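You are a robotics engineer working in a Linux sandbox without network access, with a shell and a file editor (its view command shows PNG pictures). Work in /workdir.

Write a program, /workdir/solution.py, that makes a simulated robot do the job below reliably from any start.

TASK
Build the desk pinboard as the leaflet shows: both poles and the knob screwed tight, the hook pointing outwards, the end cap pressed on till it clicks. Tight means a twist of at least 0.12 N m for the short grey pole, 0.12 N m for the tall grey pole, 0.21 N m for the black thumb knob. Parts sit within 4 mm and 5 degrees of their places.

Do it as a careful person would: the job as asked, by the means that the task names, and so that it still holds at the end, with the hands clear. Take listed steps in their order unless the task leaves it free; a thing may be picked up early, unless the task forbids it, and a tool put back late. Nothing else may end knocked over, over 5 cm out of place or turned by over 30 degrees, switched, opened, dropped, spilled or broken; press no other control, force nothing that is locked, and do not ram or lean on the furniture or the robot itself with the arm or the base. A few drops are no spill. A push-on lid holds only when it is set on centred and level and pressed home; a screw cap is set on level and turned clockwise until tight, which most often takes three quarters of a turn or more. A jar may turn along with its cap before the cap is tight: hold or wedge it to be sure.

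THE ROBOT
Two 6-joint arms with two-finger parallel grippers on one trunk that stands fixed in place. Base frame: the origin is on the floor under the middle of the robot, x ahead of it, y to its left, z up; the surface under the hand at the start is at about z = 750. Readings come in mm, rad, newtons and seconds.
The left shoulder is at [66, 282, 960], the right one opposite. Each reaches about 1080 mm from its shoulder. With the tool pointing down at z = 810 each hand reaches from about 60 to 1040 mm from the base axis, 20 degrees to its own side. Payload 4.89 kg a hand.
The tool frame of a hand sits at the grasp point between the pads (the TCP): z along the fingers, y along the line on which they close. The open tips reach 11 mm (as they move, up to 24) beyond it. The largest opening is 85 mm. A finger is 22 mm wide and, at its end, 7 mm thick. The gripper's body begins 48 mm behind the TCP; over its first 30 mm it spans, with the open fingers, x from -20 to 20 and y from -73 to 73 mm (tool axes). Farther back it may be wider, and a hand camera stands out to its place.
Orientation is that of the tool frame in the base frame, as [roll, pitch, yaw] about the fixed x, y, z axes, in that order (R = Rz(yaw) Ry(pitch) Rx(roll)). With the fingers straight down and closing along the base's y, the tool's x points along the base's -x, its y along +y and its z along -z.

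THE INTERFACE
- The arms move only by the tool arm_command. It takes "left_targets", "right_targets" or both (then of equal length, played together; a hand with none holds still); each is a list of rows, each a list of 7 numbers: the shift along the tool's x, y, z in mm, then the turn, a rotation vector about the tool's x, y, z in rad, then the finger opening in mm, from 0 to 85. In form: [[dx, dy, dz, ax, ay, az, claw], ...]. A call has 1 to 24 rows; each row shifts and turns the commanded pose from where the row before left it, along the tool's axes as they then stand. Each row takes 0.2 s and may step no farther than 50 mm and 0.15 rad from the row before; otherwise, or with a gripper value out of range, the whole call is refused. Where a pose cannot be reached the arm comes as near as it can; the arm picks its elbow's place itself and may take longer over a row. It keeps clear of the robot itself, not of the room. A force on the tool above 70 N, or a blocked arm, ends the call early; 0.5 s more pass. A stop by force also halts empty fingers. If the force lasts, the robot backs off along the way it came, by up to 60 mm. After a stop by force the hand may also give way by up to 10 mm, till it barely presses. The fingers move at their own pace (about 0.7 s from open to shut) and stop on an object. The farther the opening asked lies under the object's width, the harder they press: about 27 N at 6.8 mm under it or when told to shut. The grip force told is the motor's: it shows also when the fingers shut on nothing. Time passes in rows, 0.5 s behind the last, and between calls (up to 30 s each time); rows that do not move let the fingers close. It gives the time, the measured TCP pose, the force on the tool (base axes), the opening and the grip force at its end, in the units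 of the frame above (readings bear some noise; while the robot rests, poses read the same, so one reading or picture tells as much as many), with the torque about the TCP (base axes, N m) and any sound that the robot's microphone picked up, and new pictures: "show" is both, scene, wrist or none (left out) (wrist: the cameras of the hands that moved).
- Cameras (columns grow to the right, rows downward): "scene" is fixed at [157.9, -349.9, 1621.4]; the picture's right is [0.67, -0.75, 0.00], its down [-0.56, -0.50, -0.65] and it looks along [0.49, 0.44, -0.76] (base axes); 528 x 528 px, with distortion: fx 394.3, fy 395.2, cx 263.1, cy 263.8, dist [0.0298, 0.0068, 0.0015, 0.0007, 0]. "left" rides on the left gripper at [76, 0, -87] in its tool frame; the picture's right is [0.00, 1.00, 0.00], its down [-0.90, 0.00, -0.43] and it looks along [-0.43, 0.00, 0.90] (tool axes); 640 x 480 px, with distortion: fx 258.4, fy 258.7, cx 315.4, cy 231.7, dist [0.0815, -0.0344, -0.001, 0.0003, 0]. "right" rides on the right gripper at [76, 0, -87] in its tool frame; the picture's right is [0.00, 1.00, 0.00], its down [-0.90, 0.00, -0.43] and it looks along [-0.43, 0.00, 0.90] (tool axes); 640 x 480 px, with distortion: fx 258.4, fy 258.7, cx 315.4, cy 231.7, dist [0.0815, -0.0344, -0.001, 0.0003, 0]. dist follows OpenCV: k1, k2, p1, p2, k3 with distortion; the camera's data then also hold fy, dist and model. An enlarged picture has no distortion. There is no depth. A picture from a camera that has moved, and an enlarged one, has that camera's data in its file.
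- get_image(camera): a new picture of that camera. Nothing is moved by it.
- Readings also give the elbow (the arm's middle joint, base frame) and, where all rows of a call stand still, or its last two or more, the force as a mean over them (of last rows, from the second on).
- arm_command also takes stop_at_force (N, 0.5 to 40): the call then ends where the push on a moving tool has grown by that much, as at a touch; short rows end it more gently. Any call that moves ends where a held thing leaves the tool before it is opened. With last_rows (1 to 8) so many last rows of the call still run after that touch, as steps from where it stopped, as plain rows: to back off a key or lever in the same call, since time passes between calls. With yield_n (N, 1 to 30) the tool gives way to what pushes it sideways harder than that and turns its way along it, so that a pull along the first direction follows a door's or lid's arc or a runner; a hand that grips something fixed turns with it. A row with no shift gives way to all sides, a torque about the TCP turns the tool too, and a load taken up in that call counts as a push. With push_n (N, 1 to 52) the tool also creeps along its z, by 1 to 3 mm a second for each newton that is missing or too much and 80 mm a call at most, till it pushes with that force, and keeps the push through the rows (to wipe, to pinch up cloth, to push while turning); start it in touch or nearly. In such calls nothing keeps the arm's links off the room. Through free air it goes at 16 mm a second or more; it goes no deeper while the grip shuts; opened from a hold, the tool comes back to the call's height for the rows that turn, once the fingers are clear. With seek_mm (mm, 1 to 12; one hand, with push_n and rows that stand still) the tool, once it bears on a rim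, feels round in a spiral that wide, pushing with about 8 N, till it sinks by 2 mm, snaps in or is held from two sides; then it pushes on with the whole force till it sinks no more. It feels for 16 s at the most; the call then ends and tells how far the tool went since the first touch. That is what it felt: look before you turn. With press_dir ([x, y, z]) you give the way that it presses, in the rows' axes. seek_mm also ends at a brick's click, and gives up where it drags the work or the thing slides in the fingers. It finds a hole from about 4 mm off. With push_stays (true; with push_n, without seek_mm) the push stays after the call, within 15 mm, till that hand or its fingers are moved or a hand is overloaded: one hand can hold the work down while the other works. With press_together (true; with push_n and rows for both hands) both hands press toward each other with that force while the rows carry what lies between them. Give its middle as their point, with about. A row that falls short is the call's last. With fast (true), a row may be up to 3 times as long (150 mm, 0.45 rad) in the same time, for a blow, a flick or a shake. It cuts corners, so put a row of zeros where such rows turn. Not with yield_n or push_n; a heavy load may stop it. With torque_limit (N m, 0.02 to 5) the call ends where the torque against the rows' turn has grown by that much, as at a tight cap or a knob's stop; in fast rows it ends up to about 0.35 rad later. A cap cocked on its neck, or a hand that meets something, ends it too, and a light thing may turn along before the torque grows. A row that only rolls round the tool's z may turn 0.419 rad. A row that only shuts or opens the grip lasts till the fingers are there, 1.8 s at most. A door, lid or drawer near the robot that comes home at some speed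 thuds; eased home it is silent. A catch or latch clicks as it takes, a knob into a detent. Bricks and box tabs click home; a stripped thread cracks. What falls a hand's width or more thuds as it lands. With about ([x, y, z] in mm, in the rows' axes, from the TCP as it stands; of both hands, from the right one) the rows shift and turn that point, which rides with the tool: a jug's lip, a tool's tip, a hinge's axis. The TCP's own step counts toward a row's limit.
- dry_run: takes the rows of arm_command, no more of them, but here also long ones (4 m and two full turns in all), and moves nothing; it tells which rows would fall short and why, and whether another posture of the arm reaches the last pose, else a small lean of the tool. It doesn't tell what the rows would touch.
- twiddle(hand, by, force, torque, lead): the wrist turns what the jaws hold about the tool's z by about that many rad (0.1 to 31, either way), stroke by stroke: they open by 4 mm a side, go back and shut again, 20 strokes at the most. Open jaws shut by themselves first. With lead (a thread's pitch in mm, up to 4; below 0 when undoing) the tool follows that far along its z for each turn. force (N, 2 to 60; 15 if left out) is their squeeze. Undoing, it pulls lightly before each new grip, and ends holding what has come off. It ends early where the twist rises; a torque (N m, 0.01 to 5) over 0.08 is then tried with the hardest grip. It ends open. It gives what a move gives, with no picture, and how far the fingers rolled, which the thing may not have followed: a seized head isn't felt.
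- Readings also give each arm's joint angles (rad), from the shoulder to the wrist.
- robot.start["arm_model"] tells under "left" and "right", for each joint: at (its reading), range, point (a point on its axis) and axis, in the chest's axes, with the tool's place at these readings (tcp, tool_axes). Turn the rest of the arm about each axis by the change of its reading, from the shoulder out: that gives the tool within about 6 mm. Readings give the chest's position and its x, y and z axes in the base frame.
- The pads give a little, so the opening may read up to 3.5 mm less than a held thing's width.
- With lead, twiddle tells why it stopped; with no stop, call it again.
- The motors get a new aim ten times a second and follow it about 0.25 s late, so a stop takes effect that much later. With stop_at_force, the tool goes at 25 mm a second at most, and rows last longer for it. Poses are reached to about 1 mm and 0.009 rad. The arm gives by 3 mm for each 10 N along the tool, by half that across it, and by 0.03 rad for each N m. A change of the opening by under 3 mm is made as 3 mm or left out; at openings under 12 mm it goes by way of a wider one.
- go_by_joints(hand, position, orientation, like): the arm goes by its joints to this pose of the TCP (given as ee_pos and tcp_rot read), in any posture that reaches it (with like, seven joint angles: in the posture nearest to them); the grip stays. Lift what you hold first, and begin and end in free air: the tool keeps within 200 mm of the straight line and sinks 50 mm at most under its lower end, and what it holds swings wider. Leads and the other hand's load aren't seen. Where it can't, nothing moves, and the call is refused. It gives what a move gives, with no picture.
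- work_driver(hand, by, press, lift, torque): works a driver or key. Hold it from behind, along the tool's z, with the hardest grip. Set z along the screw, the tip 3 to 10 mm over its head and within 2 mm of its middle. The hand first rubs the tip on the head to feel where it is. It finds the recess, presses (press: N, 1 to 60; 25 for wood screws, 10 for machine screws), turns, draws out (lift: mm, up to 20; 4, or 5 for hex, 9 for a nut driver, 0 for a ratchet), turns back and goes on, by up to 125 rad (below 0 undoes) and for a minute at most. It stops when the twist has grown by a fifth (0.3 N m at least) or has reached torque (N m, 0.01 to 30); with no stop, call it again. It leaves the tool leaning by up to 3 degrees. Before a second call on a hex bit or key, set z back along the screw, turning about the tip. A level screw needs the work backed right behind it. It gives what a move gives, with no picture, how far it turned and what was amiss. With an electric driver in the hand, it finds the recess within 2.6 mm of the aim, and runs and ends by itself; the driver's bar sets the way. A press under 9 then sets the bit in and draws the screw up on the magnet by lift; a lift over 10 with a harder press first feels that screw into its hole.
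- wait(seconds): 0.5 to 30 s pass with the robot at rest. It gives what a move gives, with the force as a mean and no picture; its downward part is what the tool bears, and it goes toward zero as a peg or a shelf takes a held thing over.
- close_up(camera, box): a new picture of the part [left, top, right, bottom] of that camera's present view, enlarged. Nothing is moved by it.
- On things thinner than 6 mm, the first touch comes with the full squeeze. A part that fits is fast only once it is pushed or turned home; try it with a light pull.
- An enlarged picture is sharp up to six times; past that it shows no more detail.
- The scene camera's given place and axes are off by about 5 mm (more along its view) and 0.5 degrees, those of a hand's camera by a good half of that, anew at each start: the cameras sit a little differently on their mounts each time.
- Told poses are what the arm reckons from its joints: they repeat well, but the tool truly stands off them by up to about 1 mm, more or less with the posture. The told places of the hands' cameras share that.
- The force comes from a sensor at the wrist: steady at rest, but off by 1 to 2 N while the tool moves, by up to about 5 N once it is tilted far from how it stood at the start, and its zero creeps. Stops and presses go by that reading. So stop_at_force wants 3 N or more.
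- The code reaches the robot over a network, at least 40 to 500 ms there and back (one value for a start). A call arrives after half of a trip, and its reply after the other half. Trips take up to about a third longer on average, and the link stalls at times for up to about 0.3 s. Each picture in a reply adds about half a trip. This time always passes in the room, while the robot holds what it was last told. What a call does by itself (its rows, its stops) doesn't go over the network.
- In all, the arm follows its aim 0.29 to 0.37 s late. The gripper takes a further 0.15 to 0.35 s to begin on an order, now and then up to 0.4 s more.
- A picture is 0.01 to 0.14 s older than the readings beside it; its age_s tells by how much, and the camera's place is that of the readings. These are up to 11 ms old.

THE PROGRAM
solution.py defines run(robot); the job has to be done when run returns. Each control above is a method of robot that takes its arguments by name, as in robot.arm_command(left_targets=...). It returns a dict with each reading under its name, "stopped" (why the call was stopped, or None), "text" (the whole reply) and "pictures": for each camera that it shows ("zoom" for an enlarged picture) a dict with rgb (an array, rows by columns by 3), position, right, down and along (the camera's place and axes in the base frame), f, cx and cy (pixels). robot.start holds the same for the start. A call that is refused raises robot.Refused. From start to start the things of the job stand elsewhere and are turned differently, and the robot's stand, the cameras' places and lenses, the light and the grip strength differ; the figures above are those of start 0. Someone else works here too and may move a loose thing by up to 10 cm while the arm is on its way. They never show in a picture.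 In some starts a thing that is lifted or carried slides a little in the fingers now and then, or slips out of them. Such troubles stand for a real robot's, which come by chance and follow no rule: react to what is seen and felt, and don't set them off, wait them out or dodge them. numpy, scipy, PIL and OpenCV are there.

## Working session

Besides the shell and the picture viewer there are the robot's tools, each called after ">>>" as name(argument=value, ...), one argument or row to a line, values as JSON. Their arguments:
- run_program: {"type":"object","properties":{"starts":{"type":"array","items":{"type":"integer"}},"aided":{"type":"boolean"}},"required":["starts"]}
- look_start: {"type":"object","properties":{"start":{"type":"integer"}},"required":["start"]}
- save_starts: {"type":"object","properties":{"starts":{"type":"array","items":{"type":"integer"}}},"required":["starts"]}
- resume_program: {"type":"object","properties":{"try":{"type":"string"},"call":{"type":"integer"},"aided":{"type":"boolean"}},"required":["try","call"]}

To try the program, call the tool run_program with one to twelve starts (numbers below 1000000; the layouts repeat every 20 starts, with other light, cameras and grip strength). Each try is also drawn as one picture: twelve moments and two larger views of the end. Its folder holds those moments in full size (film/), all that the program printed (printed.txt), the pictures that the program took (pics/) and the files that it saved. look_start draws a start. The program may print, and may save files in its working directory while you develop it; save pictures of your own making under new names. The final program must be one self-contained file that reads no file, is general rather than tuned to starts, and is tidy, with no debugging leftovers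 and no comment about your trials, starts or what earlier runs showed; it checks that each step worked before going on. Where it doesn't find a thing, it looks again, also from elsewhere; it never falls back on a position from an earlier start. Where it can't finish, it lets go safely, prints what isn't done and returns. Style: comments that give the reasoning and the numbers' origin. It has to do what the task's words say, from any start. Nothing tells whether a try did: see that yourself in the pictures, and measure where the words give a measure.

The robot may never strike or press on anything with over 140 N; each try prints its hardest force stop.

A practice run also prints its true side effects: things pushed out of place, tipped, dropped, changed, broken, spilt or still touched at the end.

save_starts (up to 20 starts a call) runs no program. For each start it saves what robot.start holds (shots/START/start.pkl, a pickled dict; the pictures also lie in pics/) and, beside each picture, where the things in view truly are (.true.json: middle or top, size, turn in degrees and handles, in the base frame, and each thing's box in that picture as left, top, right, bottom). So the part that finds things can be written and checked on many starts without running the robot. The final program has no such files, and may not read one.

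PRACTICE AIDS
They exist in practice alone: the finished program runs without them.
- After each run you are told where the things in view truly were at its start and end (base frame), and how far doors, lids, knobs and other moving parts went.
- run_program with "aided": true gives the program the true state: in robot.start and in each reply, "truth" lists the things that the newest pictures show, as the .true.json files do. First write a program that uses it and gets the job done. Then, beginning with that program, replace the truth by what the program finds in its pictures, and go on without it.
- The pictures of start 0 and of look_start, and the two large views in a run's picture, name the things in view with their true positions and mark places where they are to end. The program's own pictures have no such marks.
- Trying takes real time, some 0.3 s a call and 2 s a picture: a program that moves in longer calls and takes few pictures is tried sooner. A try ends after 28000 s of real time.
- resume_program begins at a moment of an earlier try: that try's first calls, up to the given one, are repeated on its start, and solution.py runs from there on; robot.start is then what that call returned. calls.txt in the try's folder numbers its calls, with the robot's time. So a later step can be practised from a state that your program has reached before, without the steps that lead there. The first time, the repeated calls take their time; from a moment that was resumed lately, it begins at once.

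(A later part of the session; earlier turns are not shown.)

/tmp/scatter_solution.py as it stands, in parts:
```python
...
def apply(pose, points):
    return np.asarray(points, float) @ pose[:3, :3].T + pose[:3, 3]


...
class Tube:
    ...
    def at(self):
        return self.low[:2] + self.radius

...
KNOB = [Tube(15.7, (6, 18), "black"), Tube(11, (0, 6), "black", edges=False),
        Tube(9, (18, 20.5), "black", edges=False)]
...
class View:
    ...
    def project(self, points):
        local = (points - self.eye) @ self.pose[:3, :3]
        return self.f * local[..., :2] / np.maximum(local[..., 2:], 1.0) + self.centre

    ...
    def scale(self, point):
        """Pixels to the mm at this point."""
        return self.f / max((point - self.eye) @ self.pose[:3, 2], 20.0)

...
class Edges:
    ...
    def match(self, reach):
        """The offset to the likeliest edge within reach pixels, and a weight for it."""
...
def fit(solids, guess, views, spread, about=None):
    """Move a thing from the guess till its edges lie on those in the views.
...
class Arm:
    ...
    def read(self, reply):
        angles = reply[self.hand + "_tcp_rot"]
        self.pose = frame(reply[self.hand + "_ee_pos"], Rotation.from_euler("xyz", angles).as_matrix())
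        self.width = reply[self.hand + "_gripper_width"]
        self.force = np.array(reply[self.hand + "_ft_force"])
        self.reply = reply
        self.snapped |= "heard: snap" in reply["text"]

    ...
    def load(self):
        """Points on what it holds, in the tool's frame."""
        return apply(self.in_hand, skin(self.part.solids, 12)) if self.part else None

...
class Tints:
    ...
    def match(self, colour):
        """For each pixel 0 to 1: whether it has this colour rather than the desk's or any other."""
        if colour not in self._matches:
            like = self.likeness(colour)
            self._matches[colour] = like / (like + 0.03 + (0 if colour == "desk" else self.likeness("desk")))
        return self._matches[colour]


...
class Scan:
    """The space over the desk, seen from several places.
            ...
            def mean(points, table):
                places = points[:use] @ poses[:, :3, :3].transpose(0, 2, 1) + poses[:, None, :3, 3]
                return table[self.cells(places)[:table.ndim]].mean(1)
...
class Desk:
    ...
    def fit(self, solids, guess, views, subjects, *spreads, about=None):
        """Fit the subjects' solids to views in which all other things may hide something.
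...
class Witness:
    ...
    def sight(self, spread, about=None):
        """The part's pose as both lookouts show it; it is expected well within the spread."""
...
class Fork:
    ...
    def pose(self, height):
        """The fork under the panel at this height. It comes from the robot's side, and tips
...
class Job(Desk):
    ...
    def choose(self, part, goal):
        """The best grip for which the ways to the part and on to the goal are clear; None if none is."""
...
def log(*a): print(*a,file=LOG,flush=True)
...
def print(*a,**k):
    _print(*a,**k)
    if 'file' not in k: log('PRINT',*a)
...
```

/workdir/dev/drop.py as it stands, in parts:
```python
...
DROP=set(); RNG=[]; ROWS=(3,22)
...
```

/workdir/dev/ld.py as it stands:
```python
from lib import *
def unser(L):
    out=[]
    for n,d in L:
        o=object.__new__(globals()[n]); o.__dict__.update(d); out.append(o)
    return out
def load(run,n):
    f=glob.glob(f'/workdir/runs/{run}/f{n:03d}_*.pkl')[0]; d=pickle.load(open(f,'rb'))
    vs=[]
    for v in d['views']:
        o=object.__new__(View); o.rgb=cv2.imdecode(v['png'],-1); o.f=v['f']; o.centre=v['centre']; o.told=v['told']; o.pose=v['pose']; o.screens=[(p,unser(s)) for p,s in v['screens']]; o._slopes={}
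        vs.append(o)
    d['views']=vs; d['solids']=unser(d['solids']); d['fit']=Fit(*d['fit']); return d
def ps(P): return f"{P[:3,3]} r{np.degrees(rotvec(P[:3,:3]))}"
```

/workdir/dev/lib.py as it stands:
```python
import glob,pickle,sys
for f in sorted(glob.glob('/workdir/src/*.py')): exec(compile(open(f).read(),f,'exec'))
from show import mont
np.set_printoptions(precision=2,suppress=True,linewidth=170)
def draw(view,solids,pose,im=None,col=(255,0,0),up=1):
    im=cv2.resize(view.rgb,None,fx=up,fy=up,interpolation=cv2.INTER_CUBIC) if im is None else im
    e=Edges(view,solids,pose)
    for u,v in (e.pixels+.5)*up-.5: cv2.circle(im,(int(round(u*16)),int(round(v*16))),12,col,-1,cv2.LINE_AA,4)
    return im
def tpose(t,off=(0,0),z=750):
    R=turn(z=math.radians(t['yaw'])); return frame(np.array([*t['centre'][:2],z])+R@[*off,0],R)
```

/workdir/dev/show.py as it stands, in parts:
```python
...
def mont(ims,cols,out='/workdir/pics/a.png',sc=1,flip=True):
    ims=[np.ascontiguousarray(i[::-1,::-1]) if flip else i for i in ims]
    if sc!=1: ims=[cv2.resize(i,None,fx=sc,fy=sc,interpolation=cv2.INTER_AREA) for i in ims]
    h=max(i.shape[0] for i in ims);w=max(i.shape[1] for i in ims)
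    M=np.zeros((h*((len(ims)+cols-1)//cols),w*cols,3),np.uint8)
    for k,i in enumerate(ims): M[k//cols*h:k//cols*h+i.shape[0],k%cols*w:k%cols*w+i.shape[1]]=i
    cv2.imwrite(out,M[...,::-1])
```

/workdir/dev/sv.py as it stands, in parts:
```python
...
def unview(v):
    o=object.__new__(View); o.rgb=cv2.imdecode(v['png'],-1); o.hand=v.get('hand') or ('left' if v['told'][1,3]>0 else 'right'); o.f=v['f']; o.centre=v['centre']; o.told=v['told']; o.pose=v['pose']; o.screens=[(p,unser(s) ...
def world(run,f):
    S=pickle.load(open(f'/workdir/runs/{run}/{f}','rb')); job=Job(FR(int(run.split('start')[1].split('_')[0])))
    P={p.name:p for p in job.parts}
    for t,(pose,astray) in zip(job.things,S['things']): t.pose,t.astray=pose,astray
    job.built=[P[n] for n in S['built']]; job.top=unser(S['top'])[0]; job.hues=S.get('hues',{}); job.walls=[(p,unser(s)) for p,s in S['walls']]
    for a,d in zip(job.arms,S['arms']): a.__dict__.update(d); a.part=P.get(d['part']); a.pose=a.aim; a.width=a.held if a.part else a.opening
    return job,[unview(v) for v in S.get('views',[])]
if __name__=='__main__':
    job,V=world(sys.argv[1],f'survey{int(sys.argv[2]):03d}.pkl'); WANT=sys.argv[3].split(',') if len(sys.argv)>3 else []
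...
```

>>> run_program(
  starts=[41,42,43,45,46,49,53,55,56,57,58,59],
  aided=true,
)

```text
start 41: the program ran to its end; ended at 585 s after 229 calls; force stops 0; side effects: pb knob on the floor; picture: runs/033_start41/film.png
truly, at the start (base frame, mm): pinboard base middle [550.0, 163.0, 765.0], turned -92.0 degrees; pen ledge middle [433.0, 171.0, 760.0], turned -89.0 degrees; pink felt panel middle [557.0, 499.0, 816.0], turned -95.0 degrees; headset hook middle [453.0, 614.0, 761.0], turned 72.0 degrees; purple spacer middle [644.0, 120.0, 772.0], turned 165.0 degrees; small maple shelf middle [407.0, 452.0, 761.0], turned -50.0 degrees; teal pen cup middle [722.0, 462.0, 781.0], turned -172.0 degrees; short grey pole middle [517.0, -201.0, 828.0], turned -70.0 degrees; tall grey pole middle [539.0, -261.0, 857.0], turned -70.0 degrees; cream end cap middle [562.0, -44.0, 760.0], turned 51.0 degrees; black thumb knob middle [547.0, -110.0, 760.0], turned 5.0 degrees; panel rest middle [557.0, 499.0, 764.0], turned -95.0 degrees; pinboard leaflet middle [759.0, 40.0, 895.0], turned -90.0 degrees; pole block middle [528.0, -231.0, 768.0], turned -70.0 degrees
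truly, at the end (base frame, mm): pinboard base middle [550.0, 163.0, 765.0], turned -92.0 degrees; pen ledge middle [476.0, 150.0, 770.0], turned -82.0 degrees; pink felt panel middle [557.0, 499.0, 816.0], turned -95.0 degrees; headset hook middle [482.0, 532.0, 761.0], turned 78.0 degrees; purple spacer middle [643.0, 121.0, 772.0], turned 168.0 degrees; small maple shelf middle [410.0, 443.0, 761.0], turned -49.0 degrees; teal pen cup middle [565.0, 199.0, 784.0], turned -163.0 degrees; short grey pole middle [618.0, 55.0, 769.0], turned -84.0 degrees; tall grey pole middle [539.0, -261.0, 857.0], turned -94.0 degrees; cream end cap middle [508.0, -27.0, 762.0], turned -133.0 degrees; pole block middle [528.0, -231.0, 768.0], turned -70.0 degrees; board wiper middle [460.0, -385.0, 760.0], turned 4.0 degrees; yellow card pack middle [600.0, -385.0, 760.0], turned -6.0 degrees; brown kit box lid flap middle [540.0, -482.0, 751.0], turned to 0.0 degrees (shut 90.0, open 0.0); pinboard leaflet middle [762.0, 40.0, 895.0], turned -90.0 degrees
truly, parts that move: brown kit box lid flap turns from 90 (shut) to 0 (open) degrees: 0 at the start, 0 to 0 on the way, 0 at the end; brown kit box lid turns from 90 (shut) to 0 (open) degrees: 0 at the start, 0 to 0 on the way, 0 at the end
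The pinboard is built.

start 42: the program ran to its end; ended at 510 s after 224 calls; force stops 0; side effects: none; picture: runs/033_start42/film.png
truly, at the start (base frame, mm): pinboard base middle [570.0, 43.0, 765.0], turned -90.0 degrees; pen ledge middle [408.0, 71.0, 760.0], turned -90.0 degrees; pink felt panel middle [699.0, 357.0, 816.0], turned -93.0 degrees; headset hook middle [611.0, 403.0, 761.0], turned -129.0 degrees; purple spacer middle [721.0, -380.0, 772.0], turned -80.0 degrees; small maple shelf middle [453.0, 311.0, 761.0], turned 16.0 degrees; teal pen cup middle [588.0, 490.0, 781.0], turned -78.0 degrees; short grey pole middle [558.0, -287.0, 828.0], turned -97.0 degrees; tall grey pole middle [550.0, -351.0, 857.0], turned -97.0 degrees; cream end cap middle [574.0, -160.0, 760.0], turned -55.0 degrees; black thumb knob middle [489.0, -167.0, 760.0], turned 169.0 degrees; pole block middle [554.0, -319.0, 768.0], turned -97.0 degrees; pinboard leaflet middle [739.0, -115.0, 895.0], turned -90.0 degrees; panel rest middle [699.0, 357.0, 764.0], turned -93.0 degrees; yellow card pack middle [600.0, -485.0, 760.0], turned -6.0 degrees; board wiper middle [460.0, -485.0, 760.0], turned 4.0 degrees
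truly, at the end (base frame, mm): 
truly, parts that move: brown kit box lid flap turns from 90 (shut) to 0 (open) degrees: 0 at the start, 0 to 0 on the way, 0 at the end; brown kit box lid turns from 90 (shut) to 0 (open) degrees: 0 at the start, 0 to 0 on the way, 0 at the end
The pinboard is built.

start 43: the program ran to its end; ended at 642 s after 268 calls; force stops 0; side effects: none; picture: runs/033_start43/film.png
truly, at the start (base frame, mm): pinboard base middle [689.0, -26.0, 765.0], turned -80.0 degrees; pen ledge middle [530.0, -53.0, 760.0], turned -84.0 degrees; pink felt panel middle [748.0, 347.0, 816.0], turned -100.0 degrees; headset hook middle [549.0, 497.0, 761.0], turned -86.0 degrees; purple spacer middle [548.0, -284.0, 772.0], turned -7.0 degrees; small maple shelf middle [573.0, 361.0, 761.0], turned 63.0 degrees; teal pen cup middle [872.0, 237.0, 781.0], turned 176.0 degrees; short grey pole middle [685.0, -263.0, 828.0], turned -90.0 degrees; tall grey pole middle [685.0, -327.0, 857.0], turned -90.0 degrees; cream end cap middle [578.0, -332.0, 760.0], turned -85.0 degrees; black thumb knob middle [756.0, -368.0, 760.0], turned 64.0 degrees; pole block middle [685.0, -295.0, 768.0], turned -90.0 degrees; board wiper middle [560.0, -485.0, 760.0], turned 4.0 degrees; yellow card pack middle [700.0, -485.0, 760.0], turned -6.0 degrees; panel rest middle [748.0, 347.0, 764.0], turned -100.0 degrees; pinboard leaflet middle [859.0, -60.0, 895.0], turned -90.0 degrees
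truly, at the end (base frame, mm): pinboard base middle [689.0, -26.0, 765.0], turned -80.0 degrees; pen ledge middle [530.0, -53.0, 760.0], turned -84.0 degrees; pink felt panel middle [657.0, 205.0, 810.0], turned -159.0 degrees; headset hook middle [551.0, 489.0, 761.0], turned -40.0 degrees; purple spacer middle [547.0, -283.0, 772.0], turned -12.0 degrees; small maple shelf middle [611.0, 306.0, 761.0], turned 62.0 degrees; teal pen cup middle [742.0, 188.0, 770.0], turned -75.0 degrees; short grey pole middle [678.0, -103.0, 772.0], turned -5.0 degrees; tall grey pole middle [747.0, -277.0, 857.0], turned -38.0 degrees; cream end cap middle [538.0, -332.0, 760.0], turned -51.0 degrees; black thumb knob middle [774.0, -354.0, 760.0], turned -107.0 degrees
truly, parts that move: brown kit box lid flap turns from 90 (shut) to 0 (open) degrees: 0 at the start, 0 to 0 on the way, 0 at the end; brown kit box right lid wing turns from 90 (shut) to 0 (open) degrees: 0 at the start, 0 to 0 on the way, 0 at the end; brown kit box left lid wing turns from 90 (shut) to 0 (open) degrees: 0 at the start, 0 to 0 on the way, 0 at the end
The pinboard is built.

start 45: the program ran to its end; ended at 603 s after 236 calls; force stops 0; side effects: pb short on the floor; pb knob on the floor; picture: runs/033_start45/film.png
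truly, at the start (base frame, mm): pinboard base middle [648.0, 74.0, 765.0], turned -90.0 degrees; pen ledge middle [529.0, 60.0, 760.0], turned -87.0 degrees; pink felt panel middle [828.0, 332.0, 816.0], turned -95.0 degrees; headset hook middle [690.0, 345.0, 761.0], turned -104.0 degrees; purple spacer middle [737.0, -130.0, 772.0], turned 174.0 degrees; small maple shelf middle [537.0, 348.0, 761.0], turned -10.0 degrees; teal pen cup middle [550.0, 510.0, 781.0], turned 102.0 degrees; short grey pole middle [679.0, -260.0, 828.0], turned -77.0 degrees; tall grey pole middle [693.0, -323.0, 857.0], turned -77.0 degrees; cream end cap middle [550.0, -348.0, 760.0], turned -154.0 degrees; black thumb knob middle [570.0, -160.0, 760.0], turned -142.0 degrees; pole block middle [686.0, -291.0, 768.0], turned -77.0 degrees; pinboard leaflet middle [845.0, -133.0, 895.0], turned -91.0 degrees; board wiper middle [560.0, -485.0, 760.0], turned 4.0 degrees; yellow card pack middle [700.0, -485.0, 760.0], turned -6.0 degrees; panel rest middle [828.0, 332.0, 764.0], turned -95.0 degrees
truly, at the end (base frame, mm): pinboard base middle [648.0, 74.0, 765.0], turned -90.0 degrees; pen ledge middle [529.0, 60.0, 760.0], turned -87.0 degrees; pink felt panel middle [828.0, 332.0, 816.0], turned -95.0 degrees; headset hook middle [703.0, 338.0, 761.0], turned -118.0 degrees; purple spacer middle [744.0, -152.0, 762.0], turned -155.0 degrees; small maple shelf middle [553.0, 298.0, 761.0], turned -14.0 degrees; teal pen cup middle [642.0, 141.0, 784.0], turned 21.0 degrees; short grey pole middle [478.0, -311.0, 8.0], turned -53.0 degrees; tall grey pole middle [716.0, -101.0, 758.0], turned -17.0 degrees; cream end cap middle [601.0, -306.0, 762.0], turned 102.0 degrees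; black thumb knob middle [-37.0, -718.0, 10.0], turned 42.0 degrees
truly, parts that move: brown kit box lid flap turns from 90 (shut) to 0 (open) degrees: 0 at the start, 0 to 0 on the way, 0 at the end; brown kit box left lid wing turns from 90 (shut) to 0 (open) degrees: 0 at the start, 0 to 0 on the way, 0 at the end
The pinboard is built.

start 46: the simulator could not run this start; take another

start 49: the simulator could not run this start; take another

start 53: the program ran to its end; ended at 619 s after 228 calls; force stops 0; side effects: none; picture: runs/033_start53/film.png
truly, at the start (base frame, mm): pinboard base middle [699.0, 68.0, 765.0], turned -89.0 degrees; pen ledge middle [576.0, 46.0, 760.0], turned -89.0 degrees; pink felt panel middle [860.0, 411.0, 816.0], turned -94.0 degrees; headset hook middle [723.0, 588.0, 761.0], turned -176.0 degrees; purple spacer middle [666.0, -357.0, 772.0], turned -180.0 degrees; small maple shelf middle [698.0, 368.0, 761.0], turned 77.0 degrees; teal pen cup middle [783.0, 503.0, 781.0], turned -134.0 degrees; short grey pole middle [618.0, -188.0, 828.0], turned -61.0 degrees; tall grey pole middle [649.0, -244.0, 857.0], turned -61.0 degrees; cream end cap middle [591.0, -333.0, 760.0], turned 90.0 degrees; black thumb knob middle [764.0, -156.0, 760.0], turned 0.0 degrees; pole block middle [633.0, -216.0, 768.0], turned -61.0 degrees; board wiper middle [610.0, -435.0, 760.0], turned 4.0 degrees; yellow card pack middle [750.0, -435.0, 760.0], turned -6.0 degrees; pinboard leaflet middle [887.0, 34.0, 895.0], turned -88.0 degrees
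truly, at the end (base frame, mm): 
truly, parts that move: brown kit box lid flap turns from 90 (shut) to 0 (open) degrees: 0 at the start, 0 to 0 on the way, 0 at the end; brown kit box left lid wing turns from 90 (shut) to 0 (open) degrees: 0 at the start, 0 to 0 on the way, 0 at the end
The pinboard is built.

start 55: the program did not end by itself; ended at 96 s after 57 calls; force stops 0; side effects: none; picture: runs/033_start55/film.png
truly, at the start (base frame, mm): pinboard base middle [722.0, 104.0, 765.0], turned -82.0 degrees; pen ledge middle [583.0, 110.0, 760.0], turned -91.0 degrees; pink felt panel middle [807.0, 445.0, 816.0], turned -90.0 degrees; headset hook middle [709.0, 393.0, 761.0], turned 175.0 degrees; purple spacer middle [585.0, -264.0, 772.0], turned 86.0 degrees; small maple shelf middle [592.0, 363.0, 761.0], turned -92.0 degrees; teal pen cup middle [893.0, 414.0, 781.0], turned -43.0 degrees; short grey pole middle [737.0, -122.0, 828.0], turned -104.0 degrees; tall grey pole middle [721.0, -184.0, 857.0], turned -104.0 degrees; cream end cap middle [639.0, -303.0, 760.0], turned -31.0 degrees; black thumb knob middle [608.0, -214.0, 760.0], turned -19.0 degrees; panel rest middle [807.0, 445.0, 764.0], turned -90.0 degrees; pole block middle [729.0, -153.0, 768.0], turned -104.0 degrees; board wiper middle [610.0, -385.0, 760.0], turned 4.0 degrees; yellow card pack middle [750.0, -385.0, 760.0], turned -6.0 degrees; pinboard leaflet middle [897.0, -45.0, 895.0], turned -94.0 degrees
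truly, at the end (base frame, mm): pinboard base middle [722.0, 104.0, 765.0], turned -82.0 degrees; pen ledge middle [583.0, 110.0, 760.0], turned -91.0 degrees; pink felt panel middle [807.0, 445.0, 816.0], turned -90.0 degrees; headset hook middle [709.0, 393.0, 761.0], turned 175.0 degrees; purple spacer middle [585.0, -264.0, 772.0], turned 86.0 degrees; small maple shelf middle [592.0, 363.0, 761.0], turned -92.0 degrees; teal pen cup middle [893.0, 414.0, 781.0], turned -43.0 degrees; short grey pole middle [737.0, -122.0, 828.0], turned -104.0 degrees; tall grey pole middle [721.0, -184.0, 857.0], turned -104.0 degrees; cream end cap middle [639.0, -303.0, 760.0], turned -31.0 degrees; black thumb knob middle [608.0, -214.0, 760.0], turned -19.0 degrees
truly, parts that move: brown kit box lid flap turns from 90 (shut) to 0 (open) degrees: 0 at the start, 0 to 0 on the way, 0 at the end; brown kit box lid turns from 90 (shut) to 0 (open) degrees: 0 at the start, 0 to 0 on the way, 0 at the end

start 56: the simulator could not run this start; take another

start 57: the simulator could not run this start; take another

start 58: the program ran to its end; ended at 601 s after 245 calls; force stops 0; side effects: none; picture: runs/033_start58/film.png
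truly, at the start (base frame, mm): pinboard base middle [735.0, 113.0, 765.0], turned -95.0 degrees; pen ledge middle [587.0, 135.0, 760.0], turned -94.0 degrees; pink felt panel middle [867.0, 421.0, 816.0], turned -98.0 degrees; headset hook middle [742.0, 505.0, 761.0], turned -103.0 degrees; purple spacer middle [716.0, -120.0, 772.0], turned 167.0 degrees; small maple shelf middle [595.0, 497.0, 761.0], turned -28.0 degrees; teal pen cup middle [765.0, 610.0, 781.0], turned -66.0 degrees; short grey pole middle [774.0, -200.0, 828.0], turned -106.0 degrees; tall grey pole middle [756.0, -262.0, 857.0], turned -106.0 degrees; cream end cap middle [641.0, -118.0, 760.0], turned -19.0 degrees; black thumb knob middle [593.0, -190.0, 760.0], turned 170.0 degrees; pole block middle [765.0, -231.0, 768.0], turned -106.0 degrees; board wiper middle [610.0, -385.0, 760.0], turned 4.0 degrees
truly, at the end (base frame, mm): pinboard base middle [735.0, 113.0, 765.0], turned -95.0 degrees; pen ledge middle [720.0, 111.0, 787.0], turned -96.0 degrees; pink felt panel middle [867.0, 421.0, 816.0], turned -98.0 degrees; headset hook middle [757.0, 502.0, 761.0], turned -91.0 degrees; purple spacer middle [688.0, -184.0, 772.0], turned -169.0 degrees; small maple shelf middle [602.0, 478.0, 761.0], turned -33.0 degrees; teal pen cup middle [673.0, 252.0, 770.0], turned -17.0 degrees; short grey pole middle [751.0, 143.0, 772.0], turned 156.0 degrees; tall grey pole middle [756.0, -262.0, 857.0], turned -97.0 degrees; cream end cap middle [645.0, -123.0, 760.0], turned -20.0 degrees; black thumb knob middle [753.0, -141.0, 760.0], turned -3.0 degrees
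truly, parts that move: brown kit box lid flap turns from 90 (shut) to 0 (open) degrees: 0 at the start, 0 to 0 on the way, 0 at the end; brown kit box lid turns from 90 (shut) to 0 (open) degrees: 0 at the start, 0 to 0 on the way, 0 at the end
The pinboard is built.

start 59: the program ran to its end; ended at 659 s after 272 calls; force stops 0; side effects: none; picture: runs/033_start59/film.png
truly, at the start (base frame, mm): pinboard base middle [602.0, 146.0, 765.0], turned -89.0 degrees; pen ledge middle [489.0, 150.0, 760.0], turned -90.0 degrees; pink felt panel middle [647.0, 487.0, 816.0], turned -72.0 degrees; headset hook middle [776.0, 480.0, 761.0], turned 84.0 degrees; purple spacer middle [695.0, 28.0, 772.0], turned 7.0 degrees; small maple shelf middle [510.0, 390.0, 761.0], turned -92.0 degrees; teal pen cup middle [506.0, 617.0, 781.0], turned 165.0 degrees; short grey pole middle [665.0, -117.0, 828.0], turned -73.0 degrees; tall grey pole middle [684.0, -178.0, 857.0], turned -73.0 degrees; cream end cap middle [534.0, -60.0, 760.0], turned 23.0 degrees; black thumb knob middle [537.0, -156.0, 760.0], turned -22.0 degrees; pole block middle [675.0, -148.0, 768.0], turned -73.0 degrees; pinboard leaflet middle [809.0, 40.0, 895.0], turned -90.0 degrees; panel rest middle [647.0, 487.0, 764.0], turned -72.0 degrees; yellow card pack middle [650.0, -385.0, 760.0], turned -6.0 degrees; board wiper middle [510.0, -385.0, 760.0], turned 4.0 degrees
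truly, at the end (base frame, mm): pinboard base middle [602.0, 146.0, 765.0], turned -89.0 degrees; pen ledge middle [489.0, 150.0, 760.0], turned -90.0 degrees; pink felt panel middle [649.0, 481.0, 816.0], turned -72.0 degrees; headset hook middle [775.0, 481.0, 761.0], turned 83.0 degrees; purple spacer middle [705.0, 63.0, 762.0], turned -22.0 degrees; small maple shelf middle [520.0, 375.0, 761.0], turned -91.0 degrees; teal pen cup middle [601.0, 343.0, 770.0], turned -33.0 degrees; short grey pole middle [627.0, 210.0, 836.0], turned -50.0 degrees; tall grey pole middle [560.0, -67.0, 851.0], turned -68.0 degrees; cream end cap middle [526.0, -121.0, 762.0], turned -50.0 degrees; black thumb knob middle [635.0, -186.0, 764.0], turned 85.0 degrees
truly, parts that move: brown kit box lid flap turns from 90 (shut) to 0 (open) degrees: 0 at the start, 0 to 0 on the way, 0 at the end; brown kit box left lid wing turns from 90 (shut) to 0 (open) degrees: 0 at the start, 0 to 0 on the way, 0 at the end
The pinboard is built.
```

```bash
cd /workdir; ls runs | grep 033; tail -3 runs/033_start55/printed.txt runs/033_start55/log.txt | cut -c1-200; for r in runs/033_start*; do [ -f $r/scatter.pkl ] && echo $r && python - $r <<'E'
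import sys,re,ast
L=open(sys.argv[1]+'/log.txt').read().split('\n'); at={}
for i,l in enumerate(L):
    m=re.match(r'  DROP (.*) at row (\d+)',l)
    if m: cur=m[1]; at[cur]=f'r{m[2]}'
    if l.startswith('  DROPPED'): at[cur]+=' '+re.sub(r' +',' ',l[13:])
    if l.startswith('TRUTH'):
        n=l[6:l.index('{')-1] if '{' in l else l[6:-5]; d=ast.literal_eval(l[l.index('{'):]) if '{' in l else None
        print('  ',n,at.get(n),d and ([int(x) for x in d['centre']],int(d['yaw']),d['tilt'],[int(x) for x in d['foot_top_z']]))
    if l.startswith('SETBACK') and 'slipped' not in l: print('  ',l[:100])
E
done
```

```text
033_start41
033_start42
033_start43
033_start45
033_start46
033_start49
033_start53
033_start55
033_start56
033_start57
033_start58
033_start59
runs/033_start41
   SETBACK the hook is no longer where it was
   cup r19 [534. 252. 900.] ([565, 199, 784], -163, 90, [756, 812])
   knob r16 [ 569. 28. 1062.] ([-767, -1293, 15], -6, 83, [-7, 37])
   shelf r7 [469. 291. 923.] ([410, 443, 761], -49, 0, [750, 773])
   end cap r5 [561. -44. 832.] ([508, -27, 762], -133, 97, [748, 776])
   hook None ([482, 532, 761], 78, 0, [750, 772])
   spacer r4 [643. 121. 849.] ([643, 121, 772], 168, 0, [750, 795])
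   tall pole r7 [ 546. -193. 1108.] ([539, -261, 857], -94, 0, [756, 957])
   short pole r16 [562. 179. 977.] ([618, 55, 769], -84, 99, [747, 791])
   ledge r20 [533. 164. 907.] ([476, 150, 770], -82, 10, [749, 791])
   SETBACK short pole the right arm did not get there: no way is clear
   SETBACK ledge the right arm did not get there: no way is clear
runs/033_start42
   SETBACK the fingers met something on their way to the short pole
   cup r19 [549. 132. 902.] None
   knob r16 [ 594. -92. 1063.] None
   shelf r7 [510. 150. 925.] None
   end cap r5 [ 574. -160. 833.] None
   hook r4 [612. 402. 824.] None
   spacer r7 [ 721. -380. 1042.] None
   tall pole r16 [ 589. -114. 1109.] None
   short pole None None
   panel r20 [ 597. 238. 1134.] None
runs/033_start43
   SETBACK the shelf is no longer where it was
   cup r19 [687. 85. 982.] ([742, 188, 770], -75, 90, [742, 798])
   knob r16 [ 743. -225. 1062.] ([774, -354, 760], -107, 0, [750, 771])
   shelf None ([611, 306, 761], 62, 0, [750, 773])
   end cap r7 [ 622. -154. 901.] ([538, -332, 760], -51, 180, [750, 770])
   hook r5 [550. 472. 833.] ([551, 489, 761], -40, 90, [744, 778])
   spacer r4 [ 548. -283. 849.] ([547, -283, 772], -12, 0, [750, 795])
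   tall pole r7 [ 703. -265. 1108.] ([685, -327, 857], -85, 0, [756, 957])
   short pole r16 [688. 110. 985.] ([678, -103, 772], -5, 90, [762, 782])
   panel r20 [ 660. 219. 1135.] ([657, 205, 810], -159, 0, [750, 870])
runs/033_start45
   SETBACK the short pole cannot be brought there as it is held
   cup r19 [623. 164. 902.] ([642, 141, 784], 21, 90, [758, 810])
   knob r16 [ 671. -60. 1062.] ([-37, -718, 10], 42, 180, [0, 21])
   shelf r7 [591. 185. 925.] ([553, 298, 761], -14, 0, [750, 773])
   end cap r5 [ 550. -347. 832.] ([601, -306, 762], 102, 97, [746, 777])
   hook r4 [692. 344. 823.] ([703, 338, 761], -118, 0, [750, 772])
   spacer r7 [ 684. -74. 1022.] ([744, -152, 762], -155, 90, [745, 779])
   tall pole r16 [ 673. -82. 1109.] ([716, -101, 758], -17, 90, [749, 768])
   short pole r20 ([478, -311, 8], -53, 90, [-2, 18])
   ledge r4 [516. 58. 833.] ([529, 60, 760], -87, 0, [750, 770])
runs/033_start53
   cup r19 [677. 156. 902.] None
   knob r16 [ 724. -67. 1062.] None
   shelf r7 [708. 194. 925.] None
   end cap r5 [ 589. -332. 834.] None
   hook r4 [723. 586. 827.] None
   spacer r7 [ 666. -356. 1041.] None
   tall pole r16 [ 724. -67. 1031.] None
   short pole r20 [713. 180. 983.] None
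   panel r4 [857. 382. 924.] None
runs/033_start58
   SETBACK the spacer is no longer where it was
   cup r19 [727. 248. 897.] ([673, 252, 770], -17, 90, [746, 793])
   knob r16 [ 747. -23. 1062.] ([753, -141, 760], -3, 0, [750, 771])
   shelf r7 [645. 325. 911.] ([602, 478, 761], -33, 0, [750, 773])
   end cap r5 [ 641. -117. 832.] ([645, -123, 760], -20, 0, [750, 770])
   hook r4 [742. 506. 823.] ([757, 502, 761], -91, 0, [750, 772])
   spacer None ([688, -184, 772], -169, 0, [750, 795])
   tall pole r7 [ 662. -153. 1029.] ([756, -262, 857], -97, 0, [756, 957])
   short pole r16 [767. 197. 984.] ([751, 143, 772], 156, 90, [763, 781])
   ledge r20 [719. 115. 907.] ([720, 111, 787], -96, 14, [763, 812])
runs/033_start59
   cup r19 [577. 232. 902.] ([601, 343, 770], -33, 90, [742, 798])
   knob r16 [ 628. 11. 1062.] ([635, -186, 764], 85, 52, [741, 787])
   shelf r7 [559. 230. 929.] ([520, 375, 761], -91, 0, [750, 773])
   end cap r5 [534. -59. 832.] ([526, -121, 762], -50, 97, [744, 780])
   hook r4 [774. 480. 823.] ([775, 481, 761], 83, 0, [750, 772])
   spacer r7 [ 642. 14. 1022.] ([705, 63, 762], -22, 90, [746, 778])
   tall pole r16 [ 628. 11. 1028.] ([560, -67, 851], -68, 0, [750, 952])
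   short pole r20 [622. 257. 983.] ([627, 210, 836], -50, 0, [764, 909])
   panel r4 [655. 458. 923.] ([649, 481, 816], -72, 0, [756, 876])tail: option used in invalid context -- 3
```

```bash
cd /workdir/dev; cat > sc.py <<'E'
from sv import *
FULL={'cup':'teal pen cup','knob':'black thumb knob','shelf':'small maple shelf','end cap':'cream end cap','hook':'headset hook','spacer':'purple spacer','tall pole':'tall grey pole','short pole':'short grey pole','panel':'pink felt panel','ledge':'pen ledge'}
def scat(n):
    run=f'033_start{n}'; job,_=world(run,'scatter.pkl'); D=pickle.load(open(f'/workdir/runs/{run}/scatter.pkl','rb'))
    return job,[[unview(v) for v in f] for f in D['flights']],{k:[unview(v) for v in V] for k,V in D['close'].items()},{k:D['truth'].get(v) for k,v in FULL.items()}
if __name__=='__main__':
    ims=[]
    for a in sys.argv[1:]:
        n,name=a.split(':'); job,F,C,T=scat(int(n))
        for v in C.get(name,[]):
            im=v.rgb[::-1,::-1].copy(); cv2.putText(im,a,(5,30),0,1,(255,255,0),2); ims.append(im)
    mont(ims,6,sc=.4,flip=False)
E
python sc.py 41:cup "41:end cap" "41:short pole" 43:cup "43:end cap" 43:hook "43:short pole" 45:cup "45:end cap" 45:spacer "45:tall pole" 59:knob "59:end cap" "59:short pole" 58:ledge
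```

```text
(no output)
```

View /workdir/pics/a.png

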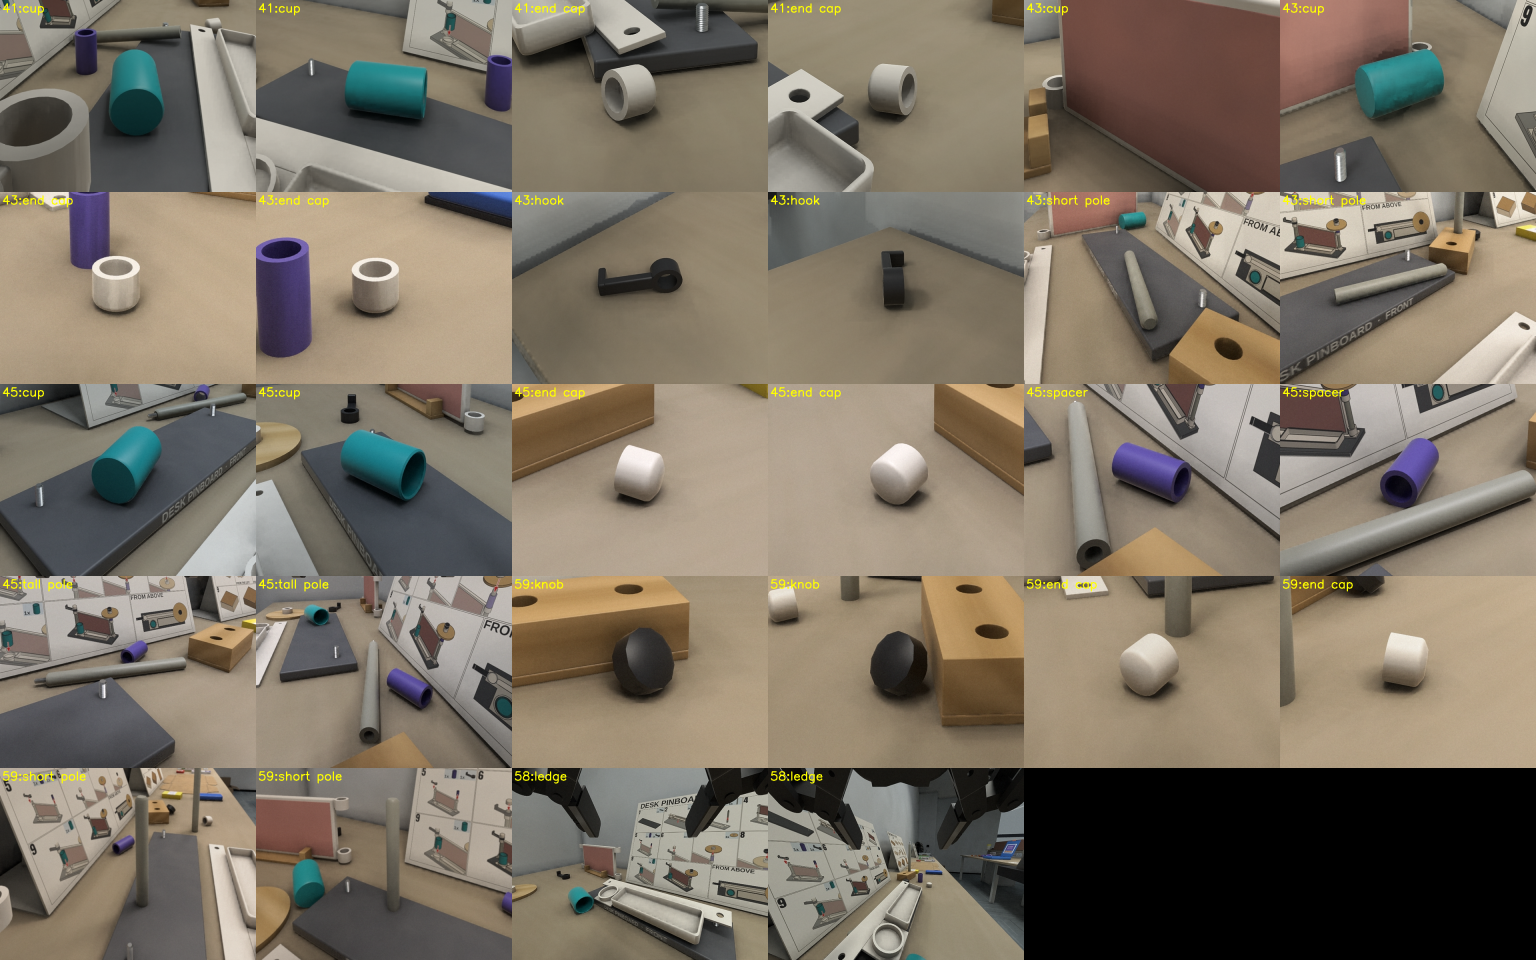

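```bash
cd /workdir/dev
ls ../runs/032_start5/f*pkl ../runs/032_start0/f*pkl; cat > kn.py <<'E'
from ld import *
ims=[]
for a in sys.argv[2:]:
    run,n=a.split(':'); d=load(run,int(n)); S=globals()[sys.argv[1]]
    f=fit(S,d['fit'].pose,d['views'],(2,2,3,.03,.03,0)); print(a,f'old {d["fit"].support:.2f} new {f.support:.2f} n{f.count}',(f.pose-d['guess'])[:3,3])
    for v in d['views'][1::2]:
        c=v.project(apply(f.pose,(0,0,10))).astype(int); r=int(26*v.scale(f.pose[:3,3])); im=draw(v,S,f.pose,up=2)
        im=np.pad(im,((400,400),(400,400),(0,0)))[400+2*(c[1]-r):400+2*(c[1]+r),400+2*(c[0]-r):400+2*(c[0]+r)]
        im=(255*(im/255.)**.6).astype(np.uint8)
        ims.append(cv2.resize(im,(400,400))[::-1,::-1].copy())
mont(ims,4,sc=1,flip=False)
E
```

```text
../runs/032_start0/f186_endcap_sight_part.pkl
../runs/032_start0/f194_endcap_sight_part.pkl
../runs/032_start0/f220_knob_sight_part.pkl
../runs/032_start0/f228_knob_sight_part.pkl
../runs/032_start0/f237_knob_sight_part.pkl
../runs/032_start5/f142_endcap_sight_part.pkl
../runs/032_start5/f150_endcap_sight_part.pkl
../runs/032_start5/f158_endcap_sight_part.pkl
../runs/032_start5/f184_knob_sight_part.pkl
../runs/032_start5/f192_knob_sight_part.pkl
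```

```bash
cd /workdir/dev; python kn.py KNOB 032_start0:220 032_start0:237 032_start5:184 032_start5:192
```

```text
032_start0:220 old 0.75 new 0.76 n323 [-1.24 -0.63  0.45]
032_start0:237 old 0.90 new 0.90 n615 [-0.16  0.51  0.3 ]
032_start5:184 old 0.73 new 0.74 n341 [-0.72 -0.16  0.3 ]
032_start5:192 old 0.94 new 0.94 n627 [ 0.01 -0.   -0.06]
```

View /workdir/pics/a.png

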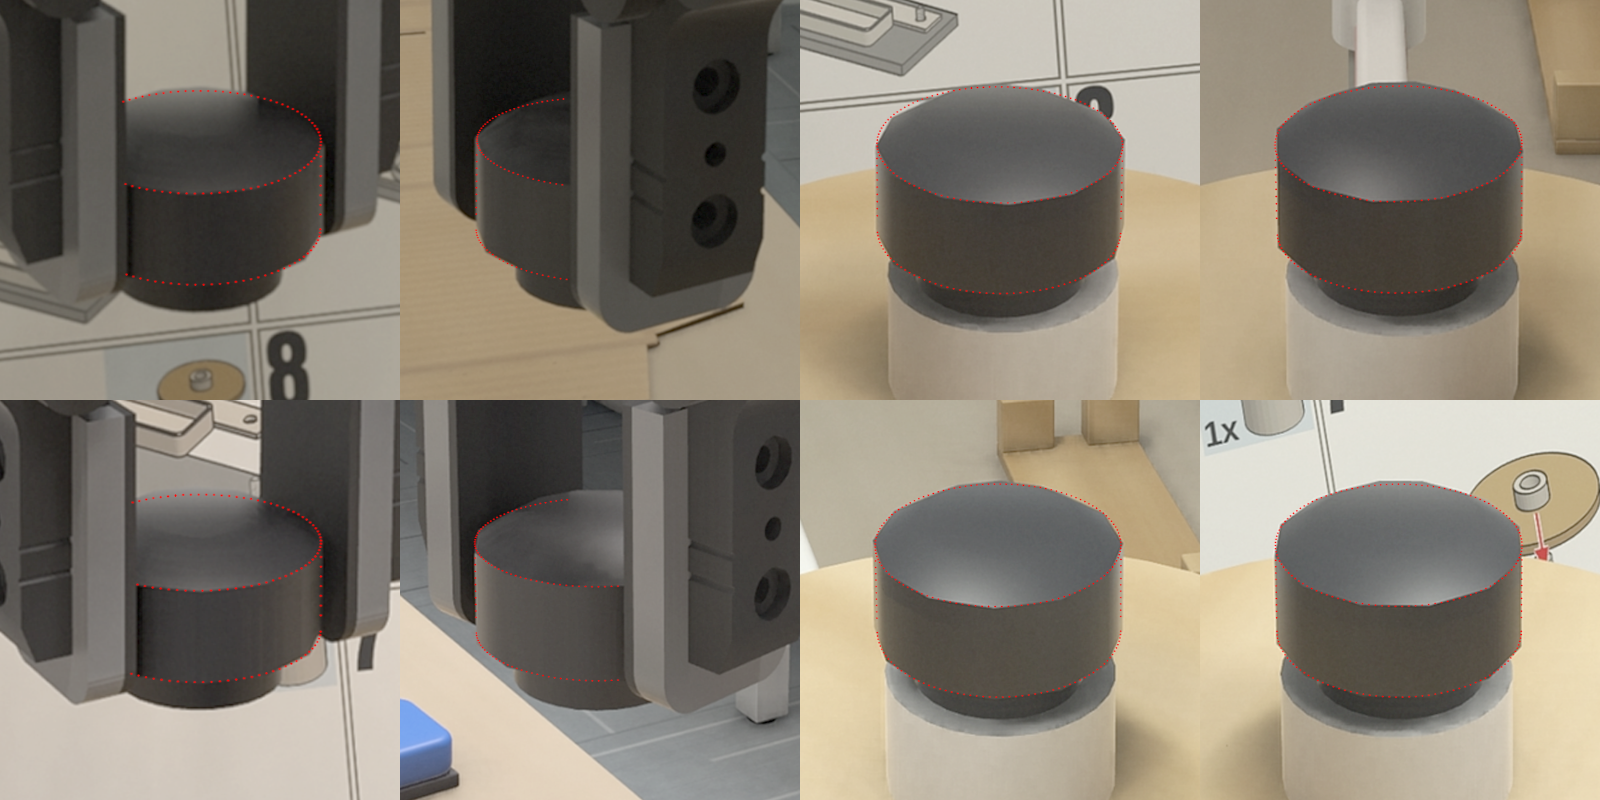

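```bash
cd /workdir/dev; cat > kn2.py <<'E'
from ld import *
D=[load(r,n) for r,n in (('032_start0',220),('032_start0',237),('032_start5',184),('032_start5',192))]
for r in (10,10.5,11,11.5):
  print(r,[round(np.mean([fit([KNOB[0],Tube(r,(z,6))],d['fit'].pose,d['views'],(.3,.3,.3,0,0,0)).support for d in D]),3) for z in (-.5,0,.5,1,1.5)])
E
python kn2.py; grep -h "INSPECT \(knob\|end cap\)" ../runs/032_start*/log.txt | sed 's/  */ /g'; python kn.py CAP 032_start0:186 032_start0:194 032_start5:142 032_start5:158
```

```text
10 [np.float64(0.839), np.float64(0.755), np.float64(0.716), np.float64(0.734), np.float64(0.755)]
10.5 [np.float64(0.854), np.float64(0.837), np.float64(0.71), np.float64(0.719), np.float64(0.737)]
11 [np.float64(0.852), np.float64(0.845), np.float64(0.805), np.float64(0.716), np.float64(0.722)]
11.5 [np.float64(0.771), np.float64(0.838), np.float64(0.829), np.float64(0.735), np.float64(0.713)]
 INSPECT end cap [-0.1 0.4 0.5] r[0.4 0.2 0. ]
 INSPECT knob [-0.5 -0.2 0.3] r[ 0.6 0.1 -0. ]
 INSPECT end cap [-0.9 -2. 0.6] r[0.1 0.8 0. ]
 INSPECT knob [0.6 0.2 0.1] r[-0.5 -0.4 0. ]
 INSPECT end cap [0.1 0.2 0.8] r[-0.4 0.8 -0. ]
 INSPECT knob [-0.5 -0.4 0.1] r[ 0.6 0. -0. ]
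 INSPECT end cap [-0.1 0.1 0.3] r[ 0.1 -0.1 -0. ]
 INSPECT knob [-0.2 0.3 -0. ] r[0.5 0.4 0. ]
 INSPECT end cap [0.1 0.3 0.6] r[0.6 1.1 0. ]
 INSPECT knob [-0. -0. -0.1] r[0.4 0.3 0. ]
032_start0:186 old 0.65 new 0.65 n225 [ 1.14 -1.06  0.19]
032_start0:194 old 0.77 new 0.78 n412 [0.42 0.15 0.45]
032_start5:142 old 0.61 new 0.62 n227 [1.18 0.82 0.05]
032_start5:158 old 0.88 new 0.88 n388 [ 0.32 -0.04  0.69]
```

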